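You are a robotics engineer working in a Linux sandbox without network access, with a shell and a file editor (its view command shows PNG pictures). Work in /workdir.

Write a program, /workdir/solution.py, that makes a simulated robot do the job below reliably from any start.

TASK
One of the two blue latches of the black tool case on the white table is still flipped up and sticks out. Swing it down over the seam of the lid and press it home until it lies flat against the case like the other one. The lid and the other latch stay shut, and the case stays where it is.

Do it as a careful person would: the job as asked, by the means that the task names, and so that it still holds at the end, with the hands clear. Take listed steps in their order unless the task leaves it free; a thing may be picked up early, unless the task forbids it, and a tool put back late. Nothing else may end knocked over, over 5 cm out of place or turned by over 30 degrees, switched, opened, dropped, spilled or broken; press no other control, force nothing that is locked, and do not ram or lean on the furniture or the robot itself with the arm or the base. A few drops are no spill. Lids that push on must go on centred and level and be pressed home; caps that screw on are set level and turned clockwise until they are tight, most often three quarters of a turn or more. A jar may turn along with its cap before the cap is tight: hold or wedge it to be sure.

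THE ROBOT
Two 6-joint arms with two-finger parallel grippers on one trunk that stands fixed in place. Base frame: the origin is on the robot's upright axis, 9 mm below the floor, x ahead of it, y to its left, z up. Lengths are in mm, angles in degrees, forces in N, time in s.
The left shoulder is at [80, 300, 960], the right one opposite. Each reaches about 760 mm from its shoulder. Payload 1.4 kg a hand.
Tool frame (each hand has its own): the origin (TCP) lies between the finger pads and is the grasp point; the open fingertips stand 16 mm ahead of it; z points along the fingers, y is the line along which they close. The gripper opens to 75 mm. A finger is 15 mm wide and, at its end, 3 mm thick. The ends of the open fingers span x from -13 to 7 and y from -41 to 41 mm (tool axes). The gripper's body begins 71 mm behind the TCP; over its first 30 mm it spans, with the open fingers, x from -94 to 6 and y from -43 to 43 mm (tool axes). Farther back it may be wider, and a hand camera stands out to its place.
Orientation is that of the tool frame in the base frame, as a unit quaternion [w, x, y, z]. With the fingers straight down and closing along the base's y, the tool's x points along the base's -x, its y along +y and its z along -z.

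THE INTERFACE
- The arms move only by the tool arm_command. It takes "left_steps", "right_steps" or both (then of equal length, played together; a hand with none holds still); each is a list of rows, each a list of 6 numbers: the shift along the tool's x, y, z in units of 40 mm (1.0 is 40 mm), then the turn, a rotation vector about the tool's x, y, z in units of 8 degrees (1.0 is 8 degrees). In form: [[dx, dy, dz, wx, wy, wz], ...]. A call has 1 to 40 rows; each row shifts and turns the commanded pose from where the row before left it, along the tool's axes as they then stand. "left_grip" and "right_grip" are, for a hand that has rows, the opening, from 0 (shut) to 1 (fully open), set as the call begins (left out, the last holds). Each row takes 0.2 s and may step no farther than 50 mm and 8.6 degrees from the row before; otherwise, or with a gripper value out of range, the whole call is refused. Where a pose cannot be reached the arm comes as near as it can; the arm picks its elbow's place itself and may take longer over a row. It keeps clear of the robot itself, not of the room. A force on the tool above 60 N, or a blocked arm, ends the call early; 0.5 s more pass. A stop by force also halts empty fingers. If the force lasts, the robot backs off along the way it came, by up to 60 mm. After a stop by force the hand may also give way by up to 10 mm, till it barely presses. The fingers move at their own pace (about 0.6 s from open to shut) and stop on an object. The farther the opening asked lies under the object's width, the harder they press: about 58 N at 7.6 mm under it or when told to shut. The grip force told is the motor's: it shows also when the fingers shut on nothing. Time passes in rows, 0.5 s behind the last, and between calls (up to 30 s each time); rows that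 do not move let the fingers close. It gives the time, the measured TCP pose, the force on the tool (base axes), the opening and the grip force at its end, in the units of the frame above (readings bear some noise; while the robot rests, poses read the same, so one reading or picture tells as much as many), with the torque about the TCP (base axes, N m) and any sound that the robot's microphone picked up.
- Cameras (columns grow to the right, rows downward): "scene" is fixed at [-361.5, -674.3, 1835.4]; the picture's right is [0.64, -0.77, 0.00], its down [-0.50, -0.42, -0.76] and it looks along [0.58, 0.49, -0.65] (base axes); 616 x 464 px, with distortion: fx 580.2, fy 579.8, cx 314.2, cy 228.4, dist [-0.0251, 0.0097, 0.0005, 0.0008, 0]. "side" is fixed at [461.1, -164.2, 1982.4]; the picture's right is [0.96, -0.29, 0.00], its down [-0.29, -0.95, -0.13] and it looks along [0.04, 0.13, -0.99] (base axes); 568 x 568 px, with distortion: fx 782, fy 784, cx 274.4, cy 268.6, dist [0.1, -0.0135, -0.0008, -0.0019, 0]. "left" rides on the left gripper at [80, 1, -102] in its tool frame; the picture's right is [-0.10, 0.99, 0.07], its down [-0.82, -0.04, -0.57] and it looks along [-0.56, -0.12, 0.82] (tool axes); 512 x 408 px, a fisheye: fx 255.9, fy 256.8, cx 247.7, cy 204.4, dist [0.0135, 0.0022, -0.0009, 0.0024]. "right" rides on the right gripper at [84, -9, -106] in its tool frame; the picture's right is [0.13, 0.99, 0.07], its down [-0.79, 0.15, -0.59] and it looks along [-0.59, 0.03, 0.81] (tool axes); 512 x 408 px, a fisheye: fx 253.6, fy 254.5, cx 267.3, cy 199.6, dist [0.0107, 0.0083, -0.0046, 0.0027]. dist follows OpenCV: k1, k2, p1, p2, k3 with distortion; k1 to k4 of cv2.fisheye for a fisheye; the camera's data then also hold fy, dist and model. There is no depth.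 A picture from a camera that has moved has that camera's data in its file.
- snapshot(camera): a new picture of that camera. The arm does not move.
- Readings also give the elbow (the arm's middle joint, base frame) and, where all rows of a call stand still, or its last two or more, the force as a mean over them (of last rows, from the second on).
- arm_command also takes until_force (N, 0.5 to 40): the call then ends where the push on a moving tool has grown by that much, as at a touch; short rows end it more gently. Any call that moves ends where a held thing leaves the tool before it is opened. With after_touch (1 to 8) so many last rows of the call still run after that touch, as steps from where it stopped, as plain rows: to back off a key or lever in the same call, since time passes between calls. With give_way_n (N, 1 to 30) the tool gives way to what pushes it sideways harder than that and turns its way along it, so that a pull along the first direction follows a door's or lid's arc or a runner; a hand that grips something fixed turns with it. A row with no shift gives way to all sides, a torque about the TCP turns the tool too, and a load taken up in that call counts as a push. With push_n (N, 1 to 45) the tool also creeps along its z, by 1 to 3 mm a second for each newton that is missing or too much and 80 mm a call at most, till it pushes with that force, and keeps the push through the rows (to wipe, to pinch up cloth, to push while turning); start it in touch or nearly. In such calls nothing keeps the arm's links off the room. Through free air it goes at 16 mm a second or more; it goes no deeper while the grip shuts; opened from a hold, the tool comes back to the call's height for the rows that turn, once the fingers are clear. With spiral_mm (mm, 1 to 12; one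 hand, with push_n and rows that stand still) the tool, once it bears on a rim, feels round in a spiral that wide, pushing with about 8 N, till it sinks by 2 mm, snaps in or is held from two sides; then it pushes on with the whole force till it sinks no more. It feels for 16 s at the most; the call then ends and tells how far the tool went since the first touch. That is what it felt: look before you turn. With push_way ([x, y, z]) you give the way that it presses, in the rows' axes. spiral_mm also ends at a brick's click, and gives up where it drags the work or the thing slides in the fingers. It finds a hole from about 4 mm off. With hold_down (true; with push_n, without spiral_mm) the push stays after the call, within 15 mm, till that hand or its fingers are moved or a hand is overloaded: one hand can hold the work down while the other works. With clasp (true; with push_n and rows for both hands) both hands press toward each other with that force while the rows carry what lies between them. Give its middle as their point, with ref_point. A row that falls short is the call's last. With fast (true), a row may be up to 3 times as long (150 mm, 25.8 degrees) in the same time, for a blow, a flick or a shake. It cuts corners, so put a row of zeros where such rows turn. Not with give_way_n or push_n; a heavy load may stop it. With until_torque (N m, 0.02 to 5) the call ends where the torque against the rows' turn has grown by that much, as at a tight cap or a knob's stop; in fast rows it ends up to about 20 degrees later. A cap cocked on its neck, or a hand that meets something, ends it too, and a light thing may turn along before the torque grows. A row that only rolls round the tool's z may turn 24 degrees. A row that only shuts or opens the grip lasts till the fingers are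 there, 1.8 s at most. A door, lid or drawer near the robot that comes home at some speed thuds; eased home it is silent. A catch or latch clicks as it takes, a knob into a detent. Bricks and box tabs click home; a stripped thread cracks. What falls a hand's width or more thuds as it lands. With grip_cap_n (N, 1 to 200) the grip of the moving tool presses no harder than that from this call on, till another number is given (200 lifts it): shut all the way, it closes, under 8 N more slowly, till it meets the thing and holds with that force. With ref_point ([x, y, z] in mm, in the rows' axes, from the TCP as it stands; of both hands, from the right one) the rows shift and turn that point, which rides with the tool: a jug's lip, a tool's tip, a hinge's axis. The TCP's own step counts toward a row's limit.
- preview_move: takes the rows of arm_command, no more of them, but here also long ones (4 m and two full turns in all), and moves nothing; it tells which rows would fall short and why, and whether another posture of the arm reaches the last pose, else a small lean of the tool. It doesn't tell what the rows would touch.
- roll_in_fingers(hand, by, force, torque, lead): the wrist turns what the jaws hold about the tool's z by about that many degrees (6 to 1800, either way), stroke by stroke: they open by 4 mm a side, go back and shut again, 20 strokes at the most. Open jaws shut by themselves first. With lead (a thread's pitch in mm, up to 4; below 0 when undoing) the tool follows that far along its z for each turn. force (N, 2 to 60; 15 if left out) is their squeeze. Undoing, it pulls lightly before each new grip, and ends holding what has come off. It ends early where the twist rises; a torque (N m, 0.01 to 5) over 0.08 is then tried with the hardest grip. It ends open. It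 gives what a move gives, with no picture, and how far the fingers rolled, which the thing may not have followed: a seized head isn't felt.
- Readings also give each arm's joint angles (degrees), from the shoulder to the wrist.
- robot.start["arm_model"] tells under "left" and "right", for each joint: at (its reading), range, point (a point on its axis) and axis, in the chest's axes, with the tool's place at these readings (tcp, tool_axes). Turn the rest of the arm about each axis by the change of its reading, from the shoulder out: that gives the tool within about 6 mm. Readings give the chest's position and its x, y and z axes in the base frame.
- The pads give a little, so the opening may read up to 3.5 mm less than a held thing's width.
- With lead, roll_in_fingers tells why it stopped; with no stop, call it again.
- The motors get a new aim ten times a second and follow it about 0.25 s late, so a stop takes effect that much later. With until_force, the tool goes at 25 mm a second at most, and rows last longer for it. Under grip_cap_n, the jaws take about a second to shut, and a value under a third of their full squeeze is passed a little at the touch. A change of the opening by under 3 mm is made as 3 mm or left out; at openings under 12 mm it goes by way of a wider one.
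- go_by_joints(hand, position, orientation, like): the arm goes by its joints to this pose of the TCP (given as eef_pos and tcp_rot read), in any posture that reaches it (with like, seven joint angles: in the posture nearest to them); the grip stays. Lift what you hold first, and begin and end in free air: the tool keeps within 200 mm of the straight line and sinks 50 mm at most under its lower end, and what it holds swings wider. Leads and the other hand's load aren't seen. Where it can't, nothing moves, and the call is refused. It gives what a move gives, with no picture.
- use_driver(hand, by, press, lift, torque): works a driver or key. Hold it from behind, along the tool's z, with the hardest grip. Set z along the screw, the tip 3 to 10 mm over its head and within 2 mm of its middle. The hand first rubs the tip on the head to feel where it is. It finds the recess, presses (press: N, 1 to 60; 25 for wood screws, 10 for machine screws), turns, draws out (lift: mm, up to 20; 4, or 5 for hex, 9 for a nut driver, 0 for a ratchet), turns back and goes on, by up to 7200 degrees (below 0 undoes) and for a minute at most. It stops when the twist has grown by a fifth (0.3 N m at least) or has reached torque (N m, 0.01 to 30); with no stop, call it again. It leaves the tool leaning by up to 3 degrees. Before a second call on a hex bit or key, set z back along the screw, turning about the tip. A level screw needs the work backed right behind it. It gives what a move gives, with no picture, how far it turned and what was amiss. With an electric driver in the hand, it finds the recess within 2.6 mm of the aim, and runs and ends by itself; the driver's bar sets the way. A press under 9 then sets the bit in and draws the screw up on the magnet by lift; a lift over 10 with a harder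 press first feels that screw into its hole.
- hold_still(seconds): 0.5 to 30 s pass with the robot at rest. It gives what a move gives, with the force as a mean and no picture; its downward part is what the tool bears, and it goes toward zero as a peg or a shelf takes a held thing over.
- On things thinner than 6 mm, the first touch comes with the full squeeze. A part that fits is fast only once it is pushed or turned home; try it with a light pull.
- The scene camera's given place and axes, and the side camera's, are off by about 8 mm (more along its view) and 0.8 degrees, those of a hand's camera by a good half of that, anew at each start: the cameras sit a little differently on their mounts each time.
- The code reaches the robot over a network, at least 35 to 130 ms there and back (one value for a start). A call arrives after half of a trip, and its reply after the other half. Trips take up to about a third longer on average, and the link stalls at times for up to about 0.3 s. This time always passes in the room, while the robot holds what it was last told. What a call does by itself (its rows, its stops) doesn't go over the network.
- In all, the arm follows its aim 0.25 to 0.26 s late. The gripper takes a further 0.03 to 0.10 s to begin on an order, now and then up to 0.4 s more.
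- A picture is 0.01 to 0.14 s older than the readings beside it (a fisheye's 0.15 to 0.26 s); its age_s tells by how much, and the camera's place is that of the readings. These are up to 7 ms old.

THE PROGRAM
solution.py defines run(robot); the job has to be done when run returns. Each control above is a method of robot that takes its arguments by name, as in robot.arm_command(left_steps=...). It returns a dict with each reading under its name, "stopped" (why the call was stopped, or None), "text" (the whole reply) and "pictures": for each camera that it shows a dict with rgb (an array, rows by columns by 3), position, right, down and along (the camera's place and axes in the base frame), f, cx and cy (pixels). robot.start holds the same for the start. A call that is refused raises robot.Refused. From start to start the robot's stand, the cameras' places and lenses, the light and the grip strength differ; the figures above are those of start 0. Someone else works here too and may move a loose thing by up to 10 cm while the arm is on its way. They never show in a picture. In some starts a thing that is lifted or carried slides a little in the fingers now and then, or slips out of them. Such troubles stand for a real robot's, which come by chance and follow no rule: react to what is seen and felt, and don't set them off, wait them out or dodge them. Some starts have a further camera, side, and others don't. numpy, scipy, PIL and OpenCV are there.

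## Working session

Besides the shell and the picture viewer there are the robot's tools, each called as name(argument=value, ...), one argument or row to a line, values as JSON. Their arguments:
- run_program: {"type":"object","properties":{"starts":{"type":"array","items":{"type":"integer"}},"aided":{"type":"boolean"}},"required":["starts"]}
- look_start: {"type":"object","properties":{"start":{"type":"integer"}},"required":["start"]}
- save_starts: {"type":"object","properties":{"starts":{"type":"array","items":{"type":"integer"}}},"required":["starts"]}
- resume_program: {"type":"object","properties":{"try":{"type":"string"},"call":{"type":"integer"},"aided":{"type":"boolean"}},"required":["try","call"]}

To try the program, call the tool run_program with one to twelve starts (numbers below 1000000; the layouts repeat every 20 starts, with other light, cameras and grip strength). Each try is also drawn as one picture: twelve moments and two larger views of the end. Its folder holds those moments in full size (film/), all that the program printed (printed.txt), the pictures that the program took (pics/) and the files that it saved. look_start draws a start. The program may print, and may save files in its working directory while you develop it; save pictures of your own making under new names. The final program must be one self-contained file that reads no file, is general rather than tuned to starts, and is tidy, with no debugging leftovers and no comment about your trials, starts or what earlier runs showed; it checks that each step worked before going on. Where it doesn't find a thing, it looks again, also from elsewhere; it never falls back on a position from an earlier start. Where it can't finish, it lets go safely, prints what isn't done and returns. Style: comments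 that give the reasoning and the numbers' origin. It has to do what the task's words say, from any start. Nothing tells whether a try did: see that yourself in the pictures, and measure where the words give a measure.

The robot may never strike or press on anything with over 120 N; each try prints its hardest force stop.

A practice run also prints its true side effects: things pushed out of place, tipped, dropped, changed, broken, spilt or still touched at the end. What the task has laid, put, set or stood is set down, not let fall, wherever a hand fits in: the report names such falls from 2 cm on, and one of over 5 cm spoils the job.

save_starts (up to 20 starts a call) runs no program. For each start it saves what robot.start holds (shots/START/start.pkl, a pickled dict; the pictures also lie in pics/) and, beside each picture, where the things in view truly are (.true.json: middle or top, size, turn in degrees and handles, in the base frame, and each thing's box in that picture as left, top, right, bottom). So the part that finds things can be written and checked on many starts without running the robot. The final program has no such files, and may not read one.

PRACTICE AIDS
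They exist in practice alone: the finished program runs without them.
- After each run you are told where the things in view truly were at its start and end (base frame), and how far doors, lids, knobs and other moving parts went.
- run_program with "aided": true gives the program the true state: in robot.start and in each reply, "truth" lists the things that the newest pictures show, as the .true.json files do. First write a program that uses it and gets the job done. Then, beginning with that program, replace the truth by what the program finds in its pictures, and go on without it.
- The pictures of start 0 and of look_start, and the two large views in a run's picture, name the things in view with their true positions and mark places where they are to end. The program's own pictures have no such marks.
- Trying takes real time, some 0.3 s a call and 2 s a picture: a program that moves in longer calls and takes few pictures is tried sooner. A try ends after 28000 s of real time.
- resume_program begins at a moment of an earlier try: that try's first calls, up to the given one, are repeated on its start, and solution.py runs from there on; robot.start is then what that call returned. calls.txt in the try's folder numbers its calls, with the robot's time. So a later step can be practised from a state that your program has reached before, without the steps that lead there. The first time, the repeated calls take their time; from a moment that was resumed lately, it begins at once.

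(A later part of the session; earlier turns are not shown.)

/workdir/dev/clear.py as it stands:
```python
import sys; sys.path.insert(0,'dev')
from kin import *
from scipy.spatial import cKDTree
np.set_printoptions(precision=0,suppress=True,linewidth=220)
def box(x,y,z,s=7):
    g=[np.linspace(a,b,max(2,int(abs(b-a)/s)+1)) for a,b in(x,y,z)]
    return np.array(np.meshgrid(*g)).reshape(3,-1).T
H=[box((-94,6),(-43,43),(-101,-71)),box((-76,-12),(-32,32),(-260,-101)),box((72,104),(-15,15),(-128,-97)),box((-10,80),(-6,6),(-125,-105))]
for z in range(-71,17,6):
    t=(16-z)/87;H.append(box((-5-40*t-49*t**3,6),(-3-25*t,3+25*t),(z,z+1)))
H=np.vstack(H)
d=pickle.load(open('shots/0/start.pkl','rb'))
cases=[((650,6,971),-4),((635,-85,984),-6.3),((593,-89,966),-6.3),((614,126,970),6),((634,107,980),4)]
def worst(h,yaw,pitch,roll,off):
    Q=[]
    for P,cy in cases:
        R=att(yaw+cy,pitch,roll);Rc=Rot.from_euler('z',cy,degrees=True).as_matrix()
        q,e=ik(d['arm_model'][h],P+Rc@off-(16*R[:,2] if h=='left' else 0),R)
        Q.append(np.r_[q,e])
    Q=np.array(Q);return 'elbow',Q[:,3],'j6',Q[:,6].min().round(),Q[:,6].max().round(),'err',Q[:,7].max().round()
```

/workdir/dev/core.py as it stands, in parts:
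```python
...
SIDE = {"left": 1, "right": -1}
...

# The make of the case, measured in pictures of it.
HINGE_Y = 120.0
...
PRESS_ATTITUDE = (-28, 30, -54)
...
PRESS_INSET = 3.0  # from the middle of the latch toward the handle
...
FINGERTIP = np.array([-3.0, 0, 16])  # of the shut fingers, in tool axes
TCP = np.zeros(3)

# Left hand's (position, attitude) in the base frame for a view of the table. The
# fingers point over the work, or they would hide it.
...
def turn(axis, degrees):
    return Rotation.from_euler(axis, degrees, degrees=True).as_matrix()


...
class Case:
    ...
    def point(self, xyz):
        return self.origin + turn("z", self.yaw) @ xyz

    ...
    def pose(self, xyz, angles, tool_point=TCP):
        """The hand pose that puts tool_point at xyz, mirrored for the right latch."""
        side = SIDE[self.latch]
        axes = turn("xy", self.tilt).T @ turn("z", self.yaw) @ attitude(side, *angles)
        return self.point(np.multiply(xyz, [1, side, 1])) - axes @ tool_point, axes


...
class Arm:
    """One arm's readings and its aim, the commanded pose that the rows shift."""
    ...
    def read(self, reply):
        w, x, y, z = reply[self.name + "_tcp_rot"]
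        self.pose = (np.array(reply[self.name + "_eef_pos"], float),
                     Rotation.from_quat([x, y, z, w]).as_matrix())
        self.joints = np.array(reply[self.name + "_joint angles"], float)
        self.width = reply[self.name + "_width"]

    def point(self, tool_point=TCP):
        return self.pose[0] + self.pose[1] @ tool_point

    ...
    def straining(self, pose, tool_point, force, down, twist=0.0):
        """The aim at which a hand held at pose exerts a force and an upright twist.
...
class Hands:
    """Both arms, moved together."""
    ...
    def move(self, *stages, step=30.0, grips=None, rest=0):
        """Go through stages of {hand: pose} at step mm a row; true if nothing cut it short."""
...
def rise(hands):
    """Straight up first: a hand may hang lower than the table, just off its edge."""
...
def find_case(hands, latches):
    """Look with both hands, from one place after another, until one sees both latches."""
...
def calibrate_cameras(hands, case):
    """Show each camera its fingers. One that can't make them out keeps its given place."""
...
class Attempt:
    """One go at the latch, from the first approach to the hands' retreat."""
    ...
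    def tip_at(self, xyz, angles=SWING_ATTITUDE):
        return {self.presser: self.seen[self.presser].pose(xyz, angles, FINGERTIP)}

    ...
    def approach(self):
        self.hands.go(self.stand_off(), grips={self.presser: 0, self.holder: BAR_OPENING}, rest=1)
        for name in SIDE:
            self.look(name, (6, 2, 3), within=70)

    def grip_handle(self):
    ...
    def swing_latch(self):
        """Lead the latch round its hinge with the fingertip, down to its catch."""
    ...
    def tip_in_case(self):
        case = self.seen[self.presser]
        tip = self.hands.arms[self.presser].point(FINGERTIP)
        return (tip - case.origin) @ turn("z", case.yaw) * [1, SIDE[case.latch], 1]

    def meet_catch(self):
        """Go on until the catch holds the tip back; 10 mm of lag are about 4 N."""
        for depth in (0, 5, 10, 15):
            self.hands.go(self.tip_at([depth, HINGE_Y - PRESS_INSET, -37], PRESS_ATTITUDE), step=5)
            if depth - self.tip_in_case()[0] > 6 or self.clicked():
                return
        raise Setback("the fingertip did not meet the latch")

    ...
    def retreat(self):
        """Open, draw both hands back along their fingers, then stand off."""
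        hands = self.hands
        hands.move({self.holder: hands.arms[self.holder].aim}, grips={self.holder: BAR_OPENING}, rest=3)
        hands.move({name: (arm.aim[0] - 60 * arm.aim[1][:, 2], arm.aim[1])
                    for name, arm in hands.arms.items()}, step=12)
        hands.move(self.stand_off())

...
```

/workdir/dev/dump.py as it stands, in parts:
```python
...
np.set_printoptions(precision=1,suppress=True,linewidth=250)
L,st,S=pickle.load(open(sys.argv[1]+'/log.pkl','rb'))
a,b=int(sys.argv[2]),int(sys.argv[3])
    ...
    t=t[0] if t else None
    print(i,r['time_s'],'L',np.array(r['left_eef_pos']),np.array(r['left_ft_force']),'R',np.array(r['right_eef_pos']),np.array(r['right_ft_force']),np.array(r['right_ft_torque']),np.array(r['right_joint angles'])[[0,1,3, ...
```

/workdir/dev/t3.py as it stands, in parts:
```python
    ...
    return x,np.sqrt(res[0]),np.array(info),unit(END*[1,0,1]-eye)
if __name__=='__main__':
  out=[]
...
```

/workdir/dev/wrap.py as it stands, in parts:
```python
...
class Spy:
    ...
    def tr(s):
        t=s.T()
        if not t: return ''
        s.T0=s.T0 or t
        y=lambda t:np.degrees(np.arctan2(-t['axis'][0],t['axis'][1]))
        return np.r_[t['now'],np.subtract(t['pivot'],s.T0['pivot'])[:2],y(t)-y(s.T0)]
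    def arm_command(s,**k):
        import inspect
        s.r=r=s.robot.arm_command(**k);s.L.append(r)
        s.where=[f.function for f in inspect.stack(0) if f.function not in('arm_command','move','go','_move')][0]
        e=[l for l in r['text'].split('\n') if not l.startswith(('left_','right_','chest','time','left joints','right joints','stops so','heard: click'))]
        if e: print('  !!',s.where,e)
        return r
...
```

View /workdir/dev/z.png

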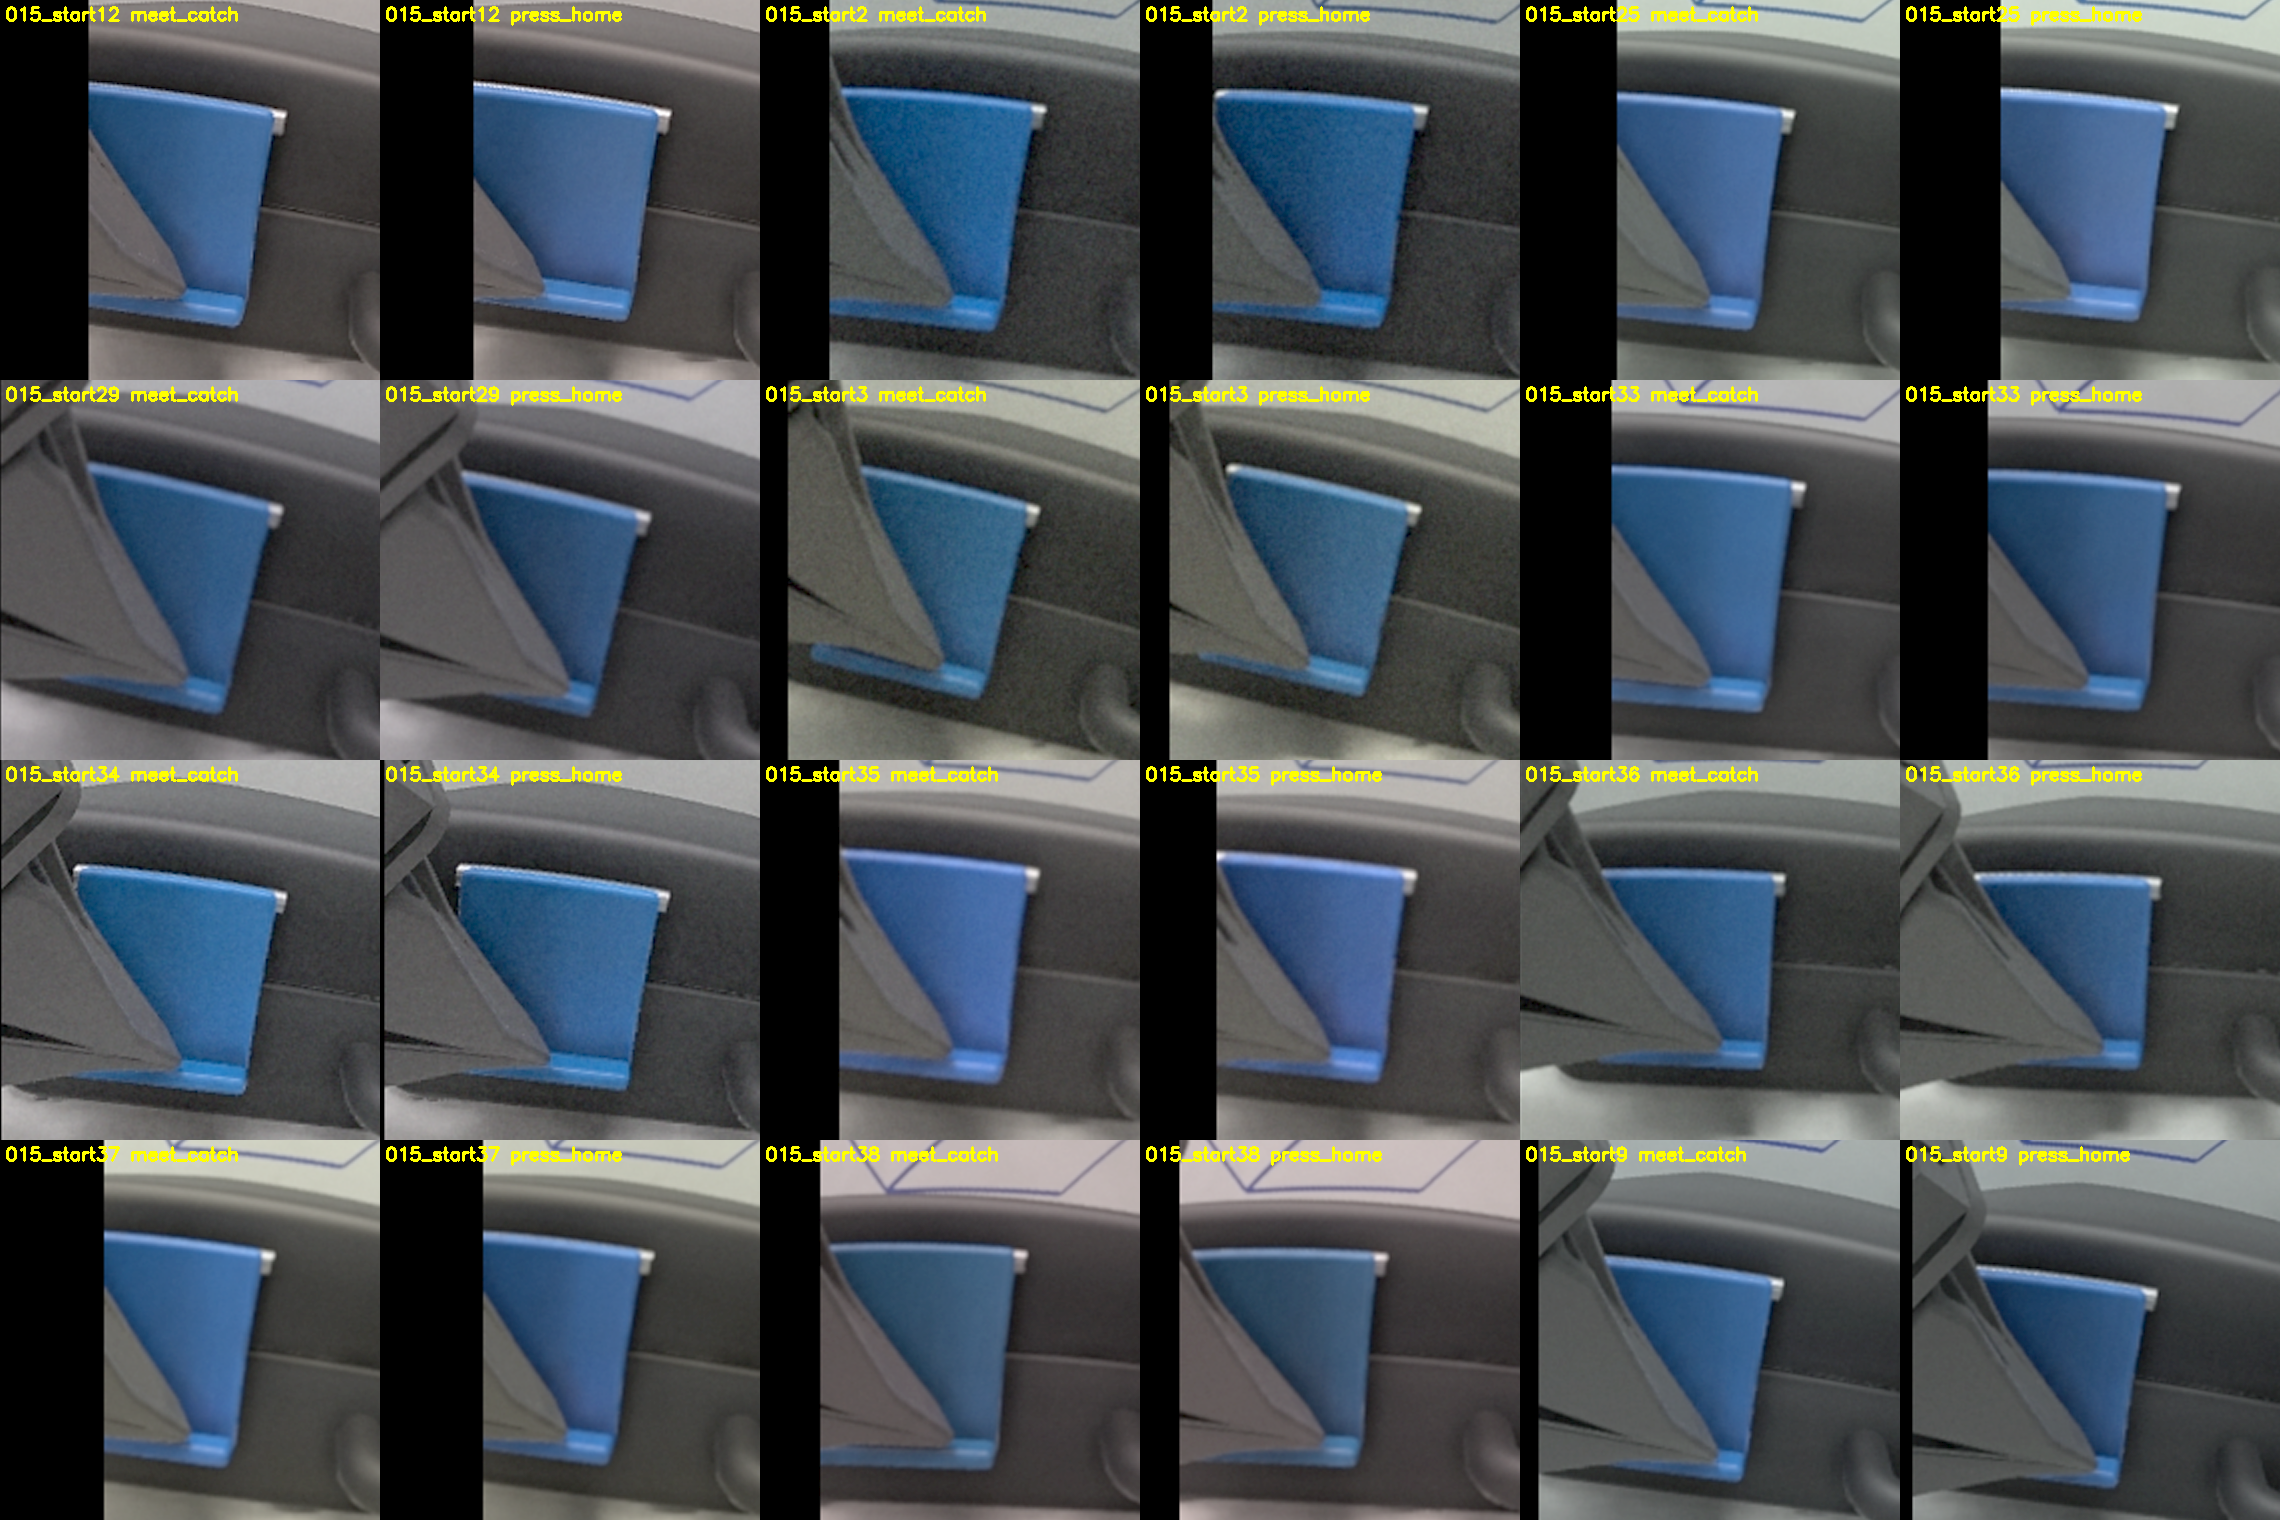

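```bash
cd /workdir && grep -rhoE "(out of reach|itself|clear of)[^\]]{0,260}" runs/*/printed.txt | cut -c1-300 | sort | uniq -c | sort -rn | head -20; grep -l "out of reach" runs/*/printed.txt; grep -h "out of reach" runs/*/printed.txt | cut -c1-400 | head; cat dev/clear5.py; cat runs/015_start38/calls.txt | cut -c1-200 | sed -n 25,40p
```

```text
      4 out of reach,
runs/002_start1/printed.txt
runs/004_start1/printed.txt
runs/015_start38/printed.txt
left hand out of reach, approached as far as the arm can: row 6 (row 6: joint 4 at its end (1 is at the shoulder); short by 17.0 mm and 0.0 degrees)
chest axes: [[1.0, 0.0, 0.0], [0.0, 1.0, 0.0], [0.0, 0.0, 1.0]] dict_keys(['stopped', 'text', 'time_s', 'left_eef_pos', 'left_tcp_rot', 'left_ft_force', 'left_ft_torque', 'left_width', 'left_grip_force', 'left_joint angles', 'left_elbow', 'left hand out of reach, approached as far as the arm can', 'right_eef_pos', 'right_tcp_rot', 'right_ft_force', 'right_ft_torque', 'right_width', 'right_grip_for
r 7.7 p [ 658.7  -23.9 1035.2] err [-6.9  1.9  4.7] [ 0.4 -0.3 -0.1] F [-5.  -1.2 -1.1]  ['right hand out of reach, approached as far as the arm can: row 4 (row 4: the arm is stretched; short by 6.0 mm and 0.0 degrees)']
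  !! retreat ["right hand out of reach, approached as far as the arm can: row 1 (row 1: the arm can't take that pose from this posture; short by 0.0 mm and 3.0 degrees)"]
import sys; sys.path.insert(0,'dev')
from clear import box,worst,att,Rot,np,cKDTree
np.set_printoptions(precision=0,suppress=True,linewidth=220)
cube=box((-11,11),(-11,11),(-22,0),4)@Rot.from_euler('y',-37,degrees=True).as_matrix().T+[82,0,-105]
H=[box((-94,6),(-43,43),(-101,-71)),box((-76,-12),(-32,32),(-260,-101)),cube,np.vstack([box((x,x+1),(-5,5),(-5,5))+[0,0,-114-(88-x)*.3] for x in range(-10,88,5)])]
for z in range(-71,17,6):
    t=(16-z)/87;H.append(box((-5-55*t-30*t**2,6),(-3-22*t,3+22*t),(z,z+1)))
H=np.vstack(H)
def dbox(A,lo,hi): return np.linalg.norm(np.maximum(0,np.maximum(np.array(lo)-A,A-np.array(hi))),axis=1).min()
far=H[:,2]<-40
path=[(-85,15,58),(-60,0,47),(-34,-13,35),(-34,-13,15),(-33,-13,-2),(-29,-13,-18),(-18,-13,-32),(-7,-13,-42)]
ex=[1,1,1,1,1,.7,.35,0]
def ratt(yaw,pitch,sg):
    z=att(yaw,pitch,0)[:,2];y=np.cross(z,[0,sg,0]);y/=np.linalg.norm(y);return np.c_[np.cross(y,z),y,z]
for r in[(18,34,100),(22,35,103),(24,36,105),(22,32,102),(24,38,105)]:
    B=(H@att(*r).T+[-25,-80,-45])[far];t=cKDTree(B)
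    print(r,'perp roll',np.degrees(Rot.from_matrix(att(*r[:2],0).T@ratt(*r[:2],1)).magnitude()).round(),'table,handle,case',np.array([B[:,2].min()+75,dbox(B,(-33,-186,-51),(3,-110,-39)),dbox(B,(3,-305,-75),(300,65,14))]),worst('right',*r,[-25,-80,-45]))
    for l in[(-28,30,-52),(-31,30,-50),(-31,30,-44),(-29,30,-40)]:
        A=((H-[0,0,16])@att(*l).T)[far]+path[-1]
        print('   ',l,np.array([A[:,2].min()+75,dbox(A,(3,-305,-75),(300,60,12))]),np.array([t.query(((H-[0,0,16])@att(l[0]-9*e,*l[1:]).T)[far]+p)[0].min() for p,e in zip(path,ex)]),worst('left',l[0]-9,*l[1:],path[2])[1])
25 31.4 s arm_command
26 32.8 s arm_command
27 34.2 s arm_command
28 35.5 s arm_command
29 36.7 s arm_command
30 36.8 s snapshot
31 36.8 s snapshot
32 39.8 s arm_command
33 41.6 s arm_command
34 43.3 s arm_command
35 45.1 s arm_command
36 46.4 s arm_command
37 49.9 s arm_command
38 50.0 s snapshot
39 50.1 s snapshot
40 53.8 s arm_command
```

View /workdir/runs/015_start38/film.png

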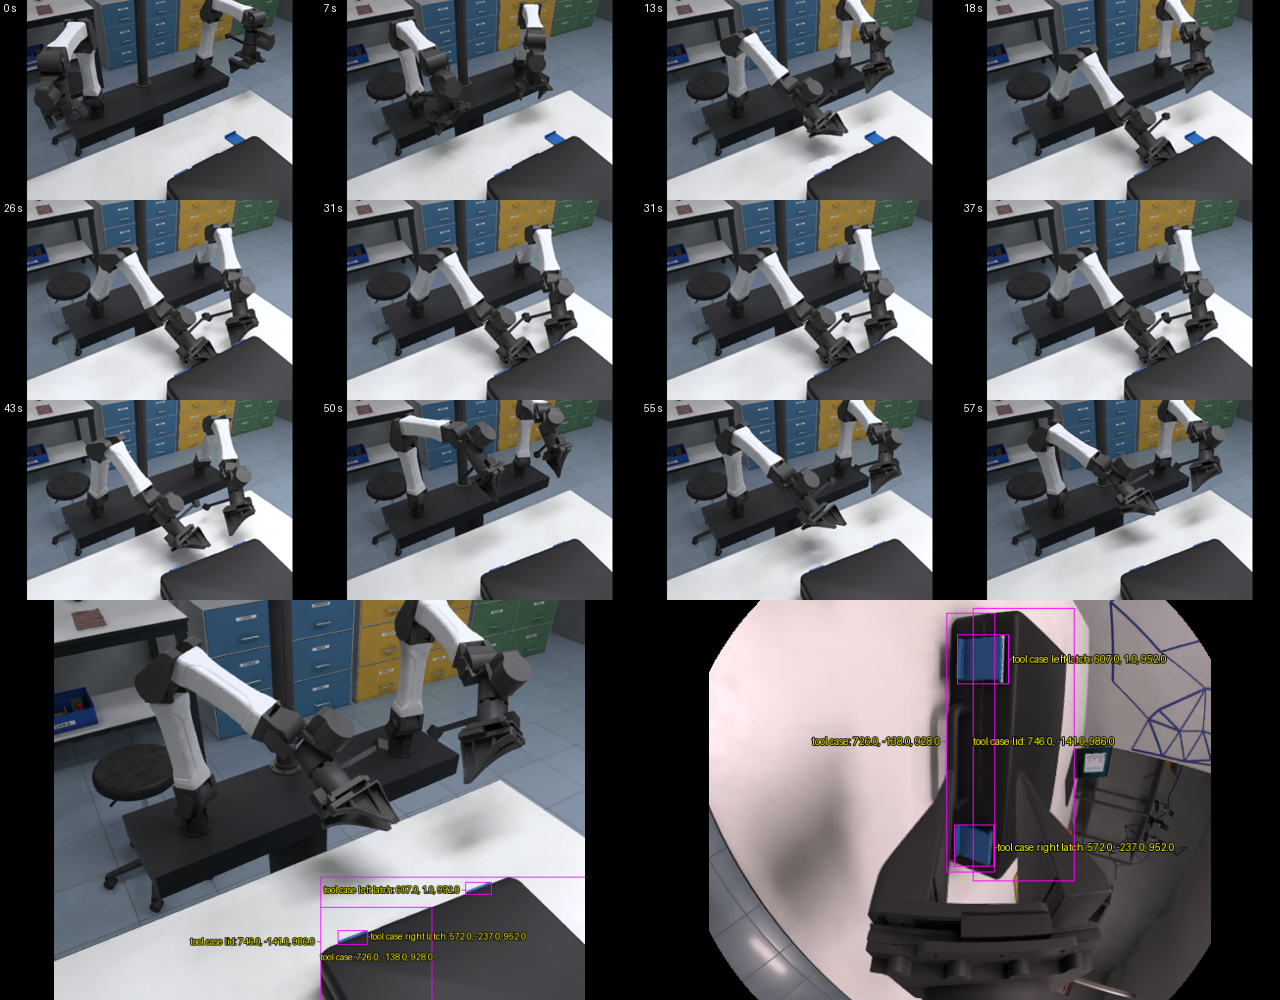

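```bash
cd /workdir && cat > dev/t4.py <<'E'
import sys,pickle,glob,numpy as np
sys.path.insert(0,'dev')
from core import *
from scipy.spatial import cKDTree
np.set_printoptions(precision=1,suppress=True,linewidth=250)
def box(a,b,c,st=6):
    g=[np.linspace(*r,max(2,int((r[1]-r[0])/st)+1)) for r in(a,b,c)]
    return np.stack(np.meshgrid(*g),-1).reshape(-1,3)
cube=box((-11,11),(-11,11),(-22,0),4)@turn('y',-37).T+[82,0,-105]
parts={'body':box((-94,6),(-43,43),(-101,-71)),'wrist':box((-76,-12),(-32,32),(-260,-101)),'cam':cube,'rod':np.vstack([box((x,x+1),(-5,5),(-5,5))+[0,0,-114-(88-x)*.3] for x in range(-10,88,5)])}
def dist(pl,pr):
    o=[]
    for a,A in parts.items():
        t=cKDTree(A@pl[1].T+pl[0])
        for b,B in parts.items(): o.append((round(t.query(B@pr[1].T+pr[0])[0].min()),a,b))
    return sorted(o)[:2]
if __name__=='__main__':
 for d in sorted(glob.glob(sys.argv[1])):
    L,st,S=pickle.load(open(d+'/log.pkl','rb'))
    i=[k for k,r in enumerate(L) if 8<r['right_width']<19]
    a,b=i[0],i[-1]+1
    l,r=Arm('left',st),Arm('right',st)
    cams=[(np.array(st['pictures'][x.name]['position'])-x.pose[0])@x.pose[1] for x in(l,r)]
    o=[]
    for k in(a+3,b):
        l.read(L[k]);r.read(L[k]);o.append(dist(l.pose,r.pose))
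    print(d[5:],np.subtract(L[b]['right_joint angles'],L[a]['right_joint angles'])[4:],np.subtract(L[b]['left_joint angles'],L[a+3]['left_joint angles'])[4:],o,*cams)
E
python3 dev/t4.py 'runs/01[45]*'
```

```text
014_start24 [-0.3  0.   0.1] [-3.  -0.4  0.6] [[(34, 'cam', 'cam'), (39, 'rod', 'cam')], [(34, 'cam', 'cam'), (38, 'rod', 'cam')]] [  89.4    2.7 -106.3] [  76.1  -10.9 -102.9]
014_start26 [-1.2  0.   0. ] [-1.9  0.5  0.4] [[(27, 'body', 'cam'), (36, 'cam', 'cam')], [(28, 'body', 'cam'), (35, 'cam', 'cam')]] [  85.6    1.3 -106.3] [  78.4   -3.9 -106.4]
014_start27 [0.1 0.  0.1] [-2.8  0.2  0.3] [[(28, 'body', 'cam'), (40, 'body', 'rod')], [(26, 'body', 'cam'), (38, 'body', 'rod')]] [  82.1    3.9 -105.5] [  78.9   -8.4 -102.8]
014_start29 [ 0.4 -0.5  0.1] [-7.5  0.2  0.4] [[(38, 'body', 'cam'), (49, 'cam', 'cam')], [(39, 'body', 'cam'), (52, 'body', 'rod')]] [  82.8    1.2 -102.7] [  85.2   -6.8 -104. ]
014_start32 [ 0.  -0.1  0. ] [-6.1  1.5  0.4] [[(17, 'rod', 'cam'), (19, 'cam', 'cam')], [(24, 'rod', 'cam'), (27, 'cam', 'cam')]] [  84.5    6.7 -103.1] [  79.9   -3.9 -102.2]
015_start12 [-0.6 -0.2  0. ] [-6.7  1.3  0.7] [[(20, 'cam', 'cam'), (22, 'rod', 'cam')], [(27, 'cam', 'cam'), (29, 'rod', 'cam')]] [  80.9    2.3 -102.2] [  79.9   -8.1 -105.6]
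015_start2 [-1.  -0.1  0.2] [-4.   1.3  0.6] [[(28, 'cam', 'cam'), (30, 'rod', 'cam')], [(32, 'body', 'cam'), (33, 'cam', 'cam')]] [  88.5    9.4 -106.9] [  83.5   -9.2 -105.9]
015_start25 [-1.1  0.1  0.4] [-4.   1.3  0.9] [[(26, 'cam', 'cam'), (29, 'rod', 'cam')], [(29, 'cam', 'cam'), (33, 'rod', 'cam')]] [  77.7    7.2 -102.3] [  77.6  -10.  -105.1]
015_start29 [ 0.2 -0.1  0.4] [-4.3  0.8  0.7] [[(44, 'body', 'cam'), (55, 'cam', 'cam')], [(47, 'body', 'cam'), (60, 'body', 'rod')]] [  82.8    1.2 -102.7] [  85.2   -6.8 -104. ]
015_start3 [-0.8 -0.1  0.2] [-5.6  1.5  0.8] [[(28, 'body', 'cam'), (33, 'rod', 'cam')], [(27, 'body', 'cam'), (38, 'rod', 'cam')]] [  81.6   13.4 -105.4] [  81.5  -13.5 -105.5]
015_start33 [-0.6 -0.4  0.1] [-3.6  1.1  0.5] [[(34, 'cam', 'cam'), (37, 'body', 'cam')], [(37, 'body', 'cam'), (37, 'cam', 'cam')]] [  85.9   11.4 -106.4] [  79.5   -9.6 -105.2]
015_start34 [-0.9  0.   0.1] [-3.6  1.2  0.7] [[(30, 'cam', 'cam'), (36, 'rod', 'cam')], [(33, 'cam', 'cam'), (38, 'rod', 'cam')]] [  87.3    7.9 -106.5] [  82.9   -9.2 -101.1]
015_start35 [-0.8 -0.1  0. ] [-3.9  1.5  0.8] [[(25, 'cam', 'cam'), (30, 'rod', 'cam')], [(24, 'cam', 'cam'), (28, 'rod', 'cam')]] [  82.6   10.7 -105.5] [  74.9   -3.6 -101.9]
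015_start36 [-1.  0.  0.] [-5.5  1.   0.6] [[(42, 'body', 'cam'), (48, 'cam', 'cam')], [(43, 'body', 'cam'), (53, 'cam', 'cam')]] [  84.9    2.9 -106. ] [  85.4  -12.7 -105.5]
015_start37 [0. 0. 0.] [-2.5  1.1  0.2] [[(40, 'body', 'cam'), (40, 'cam', 'cam')], [(38, 'body', 'cam'), (43, 'cam', 'cam')]] [  87.8    4.1 -104.5] [  76.8   -8.5 -106. ]
015_start38 [ 0.3 -0.8  2.9] [-3.3  1.1  0.4] [[(35, 'body', 'cam'), (42, 'cam', 'cam')], [(37, 'body', 'cam'), (49, 'body', 'rod')]] [  83.2    5.  -106.1] [  81.1  -10.2 -106.3]
015_start9 [-0.1  0.   0.1] [-6.3  0.2  0.4] [[(43, 'body', 'cam'), (52, 'cam', 'cam')], [(43, 'body', 'cam'), (56, 'body', 'rod')]] [  83.9   10.  -104.2] [  83.2   -3.6 -105.3]
```

```bash
cd /workdir && cat > solution.py <<'E'
import numpy as np
def run(robot):
    for row in ([0]*6,[0,0,0,0,0,.5],[0,0,0,0,0,-.5],[0,0,0,0,0,-1],[0,0,0,0,0,-2],[0,0,0,0,0,-4],[0,0,0,0,0,1],[0,0,0,0,0,2]):
        print(row,robot.preview_move(right_steps=[row])['text'][:400])
    for k in range(3):
        r=robot.arm_command(right_steps=[[0]*6]*2,right_grip=0.48)
        print(r['right_joint angles'],r['right_ft_torque'],[l for l in r['text'].split('\n') if 'reach' in l])
    for row in ([0]*6,[0,0,0,0,0,-.5],[0,0,0,0,0,-1],[0,0,0,0,0,-2]):
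        print(row,robot.preview_move(right_steps=[row])['text'][:400])
    robot.arm_command(left_steps=[[0,0,-.5,0,0,0]]*2+[[-.5,.5,0,0,0,0]]*2)
    for row in ([0]*6,[0,0,0,0,0,-.5],[0,0,0,0,0,-1],[0,0,0,0,0,-2]):
        print(row,robot.preview_move(right_steps=[row])['text'][:400])
E
```

```text
(no output)
```

resume_program(
  try="015_start38",
  call=32,
  aided=true,
)

```text
start 38: the program ran to its end; ended at 46 s after 20 calls; force stops 0; side effects: none; picture: runs/016_start38/film.png
truly, at the start (base frame, mm): tool case left latch middle [577.0, 7.0, 976.0], turned to 80.0 degrees (shut 0.0, open 80.0); tool case right latch middle [591.0, -234.0, 952.0], turned to -0.0 degrees (shut 0.0, open 80.0)
truly, at the end (base frame, mm): tool case left latch middle [607.0, 1.0, 952.0], turned to -0.0 degrees (shut 0.0, open 80.0); tool case right latch middle [572.0, -237.0, 952.0], turned to -0.0 degrees (shut 0.0, open 80.0); tool case middle [726.0, -138.0, 928.0], turned -98.0 degrees; tool case lid middle [746.0, -141.0, 986.0], turned to -0.0 degrees (shut 0.0, open 60.0)
truly, parts that move: tool case left latch turns from 0 (shut) to 80 (open) degrees: 80 at the start, -0 to 80 on the way, -0 at the end; tool case right latch turns from 0 (shut) to 80 (open) degrees: -0 at the start, -0 to -0 on the way, -0 at the end; tool case lid turns from 0 (shut) to 60 (open) degrees: -0 at the start, -0 to -0 on the way, -0 at the end
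[0, 0, 0, 0, 0, 0] every row is in reach
[0, 0, 0, 0, 0, 0.5] every row is in reach
[0, 0, 0, 0, 0, -0.5] every row is in reach
[0, 0, 0, 0, 0, -1] every row is in reach
[0, 0, 0, 0, 0, -2] every row is in reach
[0, 0, 0, 0, 0, -4] every row is in reach
[0, 0, 0, 0, 0, 1] every row is in reach
[0, 0, 0, 0, 0, 2] every row is in reach
[18.3, 29.8, 0.0, 106.7, -11.1, 89.2, 106.1] [0.06, 0.05, -0.01] []
[18.3, 29.8, 0.0, 106.7, -11.1, 89.2, 106.1] [0.05, 0.01, -0.02] []
[18.3, 29.8, 0.0, 106.7, -11.1, 89.2, 106.1] [0.06, 0.05, 0.02] []
[0, 0, 0, 0, 0, 0] every row is in reach
[0, 0, 0, 0, 0, -0.5] every row is in reach
[0, 0, 0, 0, 0, -1] every row is in reach
[0, 0, 0, 0, 0, -2] every row is in reach
[0, 0, 0, 0, 0, 0] every row is in reach
[0, 0, 0, 0, 0, -0.5] every row is in reach
[0, 0, 0, 0, 0, -1] every row is in reach
[0, 0, 0, 0, 0, -2] every row is in reach
```

```bash
cd /workdir && cat > dev/exp4.py <<'E'

def ramp(A,tw,dn,off,hd,rel):
    hands=A.hands;spy=hands.robot
    presser, holder = hands.arms[A.presser], hands.arms[A.holder]
    inward = turn("z", np.mean([case.yaw for case in A.seen.values()]))[:, 0]
    at_ease = {A.holder: holder.pose}
    t0=spy.tr()
    print('PARAM',tw,dn,off,hd,rel)
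    def load(push,pull,d1,d2,twist):
        return {A.presser: presser.straining(at_ease[A.presser], FINGERTIP,push * inward, d1),
                A.holder: holder.straining(at_ease[A.holder], TCP,-pull * inward, d2, twist)}
    def show(tag):
        r=spy.r;c=A.seen[A.holder]
        print('  ',tag,A.tip_in_case(),np.array(r['left_ft_force']),(holder.point()-c.origin)@turn('z',c.yaw),np.array(r['right_ft_force']),np.array(r['right_ft_torque']),holder.width,(spy.tr()-t0)[1:],r.get('heard',''))
    for push in (5,11,17,20,23,26,30,34):
        x, _, z = A.tip_in_case()
        at_ease.update(A.tip_at([x, HINGE_Y - PRESS_INSET, z], PRESS_ATTITUDE))
        if not hands.move(load(push,push-off,min(dn*push,32),hd*push,tw*push),step=9): break
        if push>12: show(push)
        d=spy.tr()-t0
        if abs(d[3])>2.5 or abs(d[1])>8: break
    if rel: hands.move(load(0,0,8,8,0),step=30)
    hands.move(at_ease,step=18);show('rel')
def run(robot):
    hands = Hands(robot)
    rise(hands)
    case=find_case(hands,list(SIDE));calibrate_cameras(hands,case)
    for p in PARAMS:
        A=Attempt(hands,case);A.approach();A.grip_handle();A.swing_latch();A.meet_catch()
        ramp(A,*p);A.retreat()
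        case=find_case(hands,['left'])
PARAMS=[(0.06,1,3,.5,1),(0.025,1,3,.5,1),(0.06,1.3,3,.5,0),(0.09,1,3,.5,0)]
VERB=0
E
cat dev/core.py dev/exp4.py dev/wrap.py > solution.py
```

```text
(no output)
```

run_program(
  starts=[38,29,36],
  aided=true,
)

```text
start 38: the program ran to its end; ended at 170 s after 124 calls; force stops 1, the hardest at 107 N; side effects: none; picture: runs/017_start38/film.png
truly, at the start (base frame, mm): tool case left latch middle [577.0, 7.0, 976.0], turned to 80.0 degrees (shut 0.0, open 80.0); tool case right latch middle [591.0, -234.0, 952.0], turned to -0.0 degrees (shut 0.0, open 80.0)
truly, at the end (base frame, mm): tool case left latch middle [619.0, -19.0, 952.0], turned to -0.0 degrees (shut 0.0, open 80.0); tool case right latch middle [573.0, -255.0, 952.0], turned to -0.0 degrees (shut 0.0, open 80.0); tool case lid middle [752.0, -168.0, 986.0], turned to -0.0 degrees (shut 0.0, open 60.0); tool case middle [731.0, -164.0, 928.0], turned -101.0 degrees
truly, parts that move: tool case left latch turns from 0 (shut) to 80 (open) degrees: 80 at the start, -0 to 80 on the way, -0 at the end; tool case right latch turns from 0 (shut) to 80 (open) degrees: -0 at the start, -0 to -0 on the way, -0 at the end; tool case lid turns from 0 (shut) to 60 (open) degrees: -0 at the start, -0 to -0 on the way, -0 at the end
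.  0. -4.]  3
  meet_catch tip [ -6.2 114.1 -37.9] [-4.6  2.3  2.1] hold [-28.6  47.  -40. ] [-0.4 -0.4 -0.2] 14.1 [-0.  5. -1. -4.]  4
PARAM 0.025 1 3 0.5 1
   17 [ -3.9 115.8 -43.4] [-13.3   1.1  16. ] [-34.7  44.3 -48.2] [19.3  1.7  4.5] [ 0.6  0.1 -0.8] 14.1 [-1. -1.  0.] 
   20 [ -4.6 114.9 -44.6] [-17.1   1.6  19.4] [-36.8  43.3 -49.2] [25.1  2.7  4.3] [ 0.7  0.1 -0.8] 14.1 [-2. -2.  0.] 
  !! ramp ['stopped in row 3 (right hand): the arm was blocked; the commanded pose is now the measured one']
   rel [ -7.4 110.  -41.6] [-8.   1.8  1. ] [-28.9  43.8 -40.2] [-5.9 -1.8 -0.5] [ 0.9 -0.4 -0.4] 14.1 [ 0.  -4.  -1.1] 
found left [-0.3 -5.2 -7.9] yaw -9.9 ang -1.4 tilt [-0.9 -0.7] mis 0.52
  swing_latch tip [ -3.7 122.6 -40.3] [ 3.  -0.2  2.3] hold [-26.5  41.1 -41.2] [-1.2  0.3 -0.2] 14.1 [-0.   6.  -6.  -5.2]  6
  meet_catch tip [ -3.3 122.7 -40.7] [-10.3   5.5   0.5] hold [-26.5  41.  -41.2] [-0.6 -0.3 -0.3] 14.1 [-0.   6.  -6.  -5.2]  7
  meet_catch tip [ -0.4 121.1 -40.5] [-10.6   4.    1.8] hold [-24.6  38.2 -41.2] [-1.9 -1.7  0.3] 14.1 [-0.   7.  -9.  -5.2]  8
  meet_catch tip [  1.5 114.2 -40.5] [-10.7   3.4   1.7] hold [-24.   37.3 -41.2] [-0.8 -1.1 -0.1] 14.1 [ -0.    8.  -11.   -5.2]  9
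PARAM 0.06 1.3 3 0.5 0
   17 [  2.5 118.  -50.8] [-15.5   0.2  22.9] [-30.   35.4 -48.8] [23.4  2.   3.8] [ 0.5  0.2 -0.9] 14.1 [ 1. -1.  0.] 
   20 [ -0.  117.7 -56.4] [-20.8   2.4  25.6] [-33.9  33.8 -50.3] [22.5  1.   4.3] [ 0.5  0.1 -0.9] 14.1 [-1.  -3.  -1.1] 
  !! ramp ['stopped in row 4 (left hand): the arm was blocked; the commanded pose is now the measured one']
   rel [ -2.4 111.2 -46.8] [-8.5  4.   4.1] [-23.6  33.4 -40.9] [-2.2 -0.6 -2.8] [ 0.6 -0.1 -0.3] 14.1 [ 2.  -5.  -1.7] 
found left [ -1.7  -4.9 -10.3] yaw -12.0 ang 1.2 tilt [-0.6 -0.2] mis 0.56
  swing_latch tip [ -8.7 122.4 -43.9] [ 6.2 -0.6  4.4] hold [-24.8  40.4 -41.6] [ 1.7 -0.9 -0.1] 14.1 [ -0.   13.  -18.   -6.3]  11
  meet_catch tip [ -8.1 122.4 -44.5] [-10.7   5.    2.7] hold [-24.6  40.  -41.5] [ 2.1 -0.4  0.8] 14.1 [ -0.   14.  -19.   -6.3]  12
PARAM 0.09 1 3 0.5 0
   17 [ -4.2 124.8 -50. ] [-18.6   2.6  18.7] [-30.6  35.6 -49.7] [22.2  1.   5.3] [ 0.4  0.1 -1.2] 14.1 [ 1.  -5.  -0.6] 
  !! ramp ['stopped in row 4 (right hand): the arm was blocked; the commanded pose is now the measured one']
   rel [ -5.5 122.1 -46.7] [-9.9  3.3  0.5] [-23.6  34.4 -41.4] [-2.1 -1.4 -2.4] [ 0.8 -0.2 -0.4] 13.7 [ 3.  -8.  -2.4] 
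found left [-1.2 -5.1 -7.8] yaw -13.1 ang 2.3 tilt [-0.9 -0.6] mis 0.44

start 29: the program crashed; ended at 95 s after 69 calls; force stops 0; side effects: none; picture: runs/017_start29/film.png
truly, at the start (base frame, mm): tool case left latch middle [619.0, 5.0, 964.0], turned to 80.0 degrees (shut 0.0, open 80.0); tool case right latch middle [618.0, -236.0, 939.0], turned to -0.0 degrees (shut 0.0, open 80.0)
truly, at the end (base frame, mm): tool case left latch middle [702.0, 30.0, 939.0], turned to -0.0 degrees (shut 0.0, open 80.0); tool case right latch middle [630.0, -199.0, 939.0], turned to -0.0 degrees (shut 0.0, open 80.0); tool case lid middle [818.0, -132.0, 974.0], turned to -0.0 degrees (shut 0.0, open 60.0); tool case middle [798.0, -126.0, 916.0], turned -107.0 degrees
truly, parts that move: tool case left latch turns from 0 (shut) to 80 (open) degrees: 80 at the start, -0 to 80 on the way, -0 at the end; tool case right latch turns from 0 (shut) to 80 (open) degrees: -0 at the start, -0 to -0 on the way, -0 at the end; tool case lid turns from 0 (shut) to 60 (open) degrees: -0 at the start, -0 to -0 on the way, -0 at the end
[-37.5  50.7 -51.1] [26.1  0.8  4.8] [ 0.3 -0.2 -0.7] 13.8 [0. 0. 0.] 
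   26 [ -7.2 120.8 -58.6] [-24.1   2.4  25.2] [-38.5  51.6 -50. ] [26.  -0.2  2.7] [ 0.4 -0.2 -0.7] 13.8 [ 0.   0.  -0.6] 
  !! ramp ['stopped in row 4 (right hand): the arm was blocked; the commanded pose is now the measured one']
   rel [ -8.9 113.8 -47.2] [-9.4  4.2  3.8] [-27.6  44.9 -41.3] [6.6 2.9 0.7] [ 0.2 -0.1 -0.3] 13.8 [ 3.   1.  -1.7] 
found left [ -5.6 -15.3  -3.3] yaw -11.8 ang -0.9 tilt [-3.6  0.5] mis 0.47
  swing_latch tip [ -7.7 126.3 -44.6] [3.5 0.2 4.8] hold [-31.6  45.9 -37.5] [-0.4 -1.  -0.2] 13.8 [-0.   3.   2.  -1.7]  3
  meet_catch tip [ -5.8 126.5 -43.7] [-10.3   4.5   2. ] hold [-31.6  45.9 -37.5] [-0.3 -0.5  0.8] 13.8 [-0.   3.   2.  -1.7]  4
  meet_catch tip [ -3.7 122.7 -43.1] [-9.6  3.6  1.8] hold [-31.6  45.9 -37.5] [ 0.  -0.6  0.2] 13.8 [-0.   3.   2.  -1.7]  5
PARAM 0.025 1 3 0.5 1
   17 [ -4.  122.8 -49.2] [-13.5   0.5  17. ] [-40.1  48.9 -44.7] [22.5  0.6  2. ] [ 0.3 -0.3 -0.1] 13.5 [0. 0. 0.] 
   20 [ -6.1 123.5 -50.9] [-15.8  -0.7  21.7] [-44.8  49.6 -45.6] [21.4  0.5  4. ] [ 0.3 -0.5 -0.2] 13.8 [-2.   0.  -1.7] 
  !! ramp ['stopped in row 3 (right hand): the held thing left the tool; the commanded pose is now the measured one']
   rel [-12.5 113.6 -57.1] [ 0.4  0.6 -2.6] [-42.3  46.5 -51. ] [-2.5 -1.6  0.3] [0.  0.1 0. ] 0.0 [55.  25.  -9.9] 
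found left [ -6.7 -17.9   0.6] yaw -20.4 ang -3.3 tilt [-3.7  1.1] mis 0.44
  !! approach ['right hand out of reach, approached as far as the arm can: row 15 (row 15: joint 6 at its end (1 is at the shoulder); short by 6.0 mm and 4.0 degrees)']
Traceback (most recent call last):
  File "solution.py", line 663, in run
    try: _run(spy)
         ~~~~^^^^^
  File "solution.py", line 597, in run
    A=Attempt(hands,case);A.approach();A.grip_handle();A.swing_latch();A.meet_catch()
                          ~~~~~~~~~~^^
  File "solution.py", line 444, in approach
    self.hands.go(self.stand_off(), grips={self.presser: 0, self.holder: BAR_OPENING}, rest=1)
    ~~~~~~~~~~~~~^^^^^^^^^^^^^^^^^^^^^^^^^^^^^^^^^^^^^^^^^^^^^^^^^^^^^^^^^^^^^^^^^^^^^^^^^^^^^
  File "solution.py", line 381, in go
    raise Setback("an arm was stopped or could not reach")
<run_path>.Setback: an arm was stopped or could not reach

start 36: the program ran to its end; ended at 174 s after 124 calls; force stops 0; side effects: none; picture: runs/017_start36/film.png
truly, at the start (base frame, mm): tool case left latch middle [600.0, -14.0, 964.0], turned to 80.0 degrees (shut 0.0, open 80.0); tool case right latch middle [604.0, -255.0, 939.0], turned to -0.0 degrees (shut 0.0, open 80.0)
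truly, at the end (base frame, mm): tool case left latch middle [638.0, -15.0, 939.0], turned to -0.0 degrees (shut 0.0, open 80.0); tool case right latch middle [610.0, -253.0, 939.0], turned to -0.0 degrees (shut 0.0, open 80.0); tool case lid middle [782.0, -152.0, 973.0], turned to -0.0 degrees (shut 0.0, open 60.0); tool case middle [761.0, -150.0, 916.0], turned -97.0 degrees
truly, parts that move: tool case left latch turns from 0 (shut) to 80 (open) degrees: 80 at the start, -0 to 80 on the way, -0 at the end; tool case right latch turns from 0 (shut) to 80 (open) degrees: -0 at the start, -0 to -0 on the way, -0 at the end; tool case lid turns from 0 (shut) to 60 (open) degrees: -0 at the start, -0 to -0 on the way, -0 at the end
.5  20.4] [-33.2  49.4 -51.2] [16.4  1.6  3.6] [ 0.7 -0.5 -0.6] 14.8 [ 1. -1.  0.] 
   20 [ -5.9 129.3 -55.8] [-20.5   4.3  21.7] [-35.2  50.7 -53.1] [24.7  2.6  4.6] [ 0.6 -0.3 -0.7] 14.8 [ 1. -1.  0.] 
   23 [ -6.4 129.9 -62. ] [-17.6   2.3  25.4] [-36.1  51.6 -52.6] [26.8  3.4  1.7] [ 0.8 -0.5 -0.7] 14.8 [ 1. -1.  0.] 
   26 [ -6.2 130.4 -63.6] [-24.    5.7  28. ] [-36.4  52.3 -51.5] [31.5  3.4  1.5] [ 0.6 -0.5 -0.8] 14.8 [ 1. -1.  0.] 
  !! ramp ['stopped in row 4 (left hand): the arm was blocked; the commanded pose is now the measured one']
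   rel [ -9.8 130.2 -72.4] [0.2 0.9 4.8] [-26.2  44.6 -43.9] [ 3.8  0.9 -3. ] [ 0.6 -0.7 -0.1] 14.4 [ 2.   0.  -0.6] 
found left [ -9.3 -13.1  14. ] yaw -8.7 ang -0.7 tilt [-2.5  1.3] mis 0.41
  swing_latch tip [-10.9 124.7 -48.8] [2.3 1.3 6.7] hold [-30.5  45.4 -47.8] [-2.4 -1.7  0.1] 18.9 [-0.   4.   0.  -1.2]  6
  meet_catch tip [-10.6 125.1 -49.5] [-14.2   7.3   3.2] hold [-30.5  45.4 -47.8] [-2.3 -1.7  1. ] 18.9 [-0.   4.   0.  -1.2]  7
PARAM 0.06 1.3 3 0.5 0
   17 [-11.  130.6 -65.7] [-14.5   2.6  23.4] [-36.8  50.5 -55.4] [19.9  1.3  2.4] [ 0.8 -0.6 -0.9] 18.5 [ 1. -2.  0.] 
   20 [-12.8 131.2 -70.1] [-17.9   3.9  28.3] [-38.3  51.3 -55.4] [28.2  3.2  1.3] [ 1.1 -0.5 -0.9] 18.5 [ 1. -2.  0.] 
  !! ramp ['stopped in row 4 (left hand): the arm was blocked; the commanded pose is now the measured one']
   rel [-11.6 127.4 -74.5] [-6.7  3.9  1.9] [-27.1  44.7 -47.6] [-1.5 -1.3  0.4] [ 0.8 -0.8 -0.4] 15.5 [ 6.   0.  -0.6] 
found left [-11.1 -11.9  18.8] yaw -8.4 ang -2.1 tilt [-2.8  0.9] mis 0.41
  swing_latch tip [ -5.6 121.1 -45.3] [2.  0.6 3.8] hold [-31.2  48.6 -40.7] [-0.3  0.3 -0.7] 16.3 [-0.  10.   0.  -1.8]  9
  meet_catch tip [ -5.5 121.4 -45.5] [-6.1  4.1  2. ] hold [-31.3  48.7 -40.7] [0.3 0.7 0.3] 16.3 [-0.  10.   0.  -1.8]  10
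  meet_catch tip [ -4.9 121.8 -46.2] [-15.5   9.    2. ] hold [-31.2  48.6 -40.7] [-0.5  0.4 -0.2] 16.3 [-0.  10.   0.  -1.8]  11
PARAM 0.09 1 3 0.5 0
   17 [ -5.  128.1 -52.7] [-13.7   3.1  20.1] [-40.2  55.4 -47.6] [23.  2.  1.] [ 1.2 -0.4 -0.9] 16.3 [0. 0. 0.] 
   20 [ -5.1 128.5 -54. ] [-16.6   3.5  21.2] [-41.7  56.8 -48.2] [28.1  2.7  2. ] [ 1.1 -0.5 -1. ] 16.3 [0. 0. 0.] 
  !! ramp ['stopped in row 3 (right hand): the arm was blocked; the commanded pose is now the measured one']
   rel [ -7.7 122.1 -49.9] [-14.3   7.3   3.4] [-30.   50.1 -39. ] [1.7 0.1 0.7] [ 0.6 -0.4 -0. ] 14.8 [ 5.   1.  -0.6] 
found left [ -7.9 -13.7  16. ] yaw -9.0 ang -2.5 tilt [-2.5  0.8] mis 0.42
```

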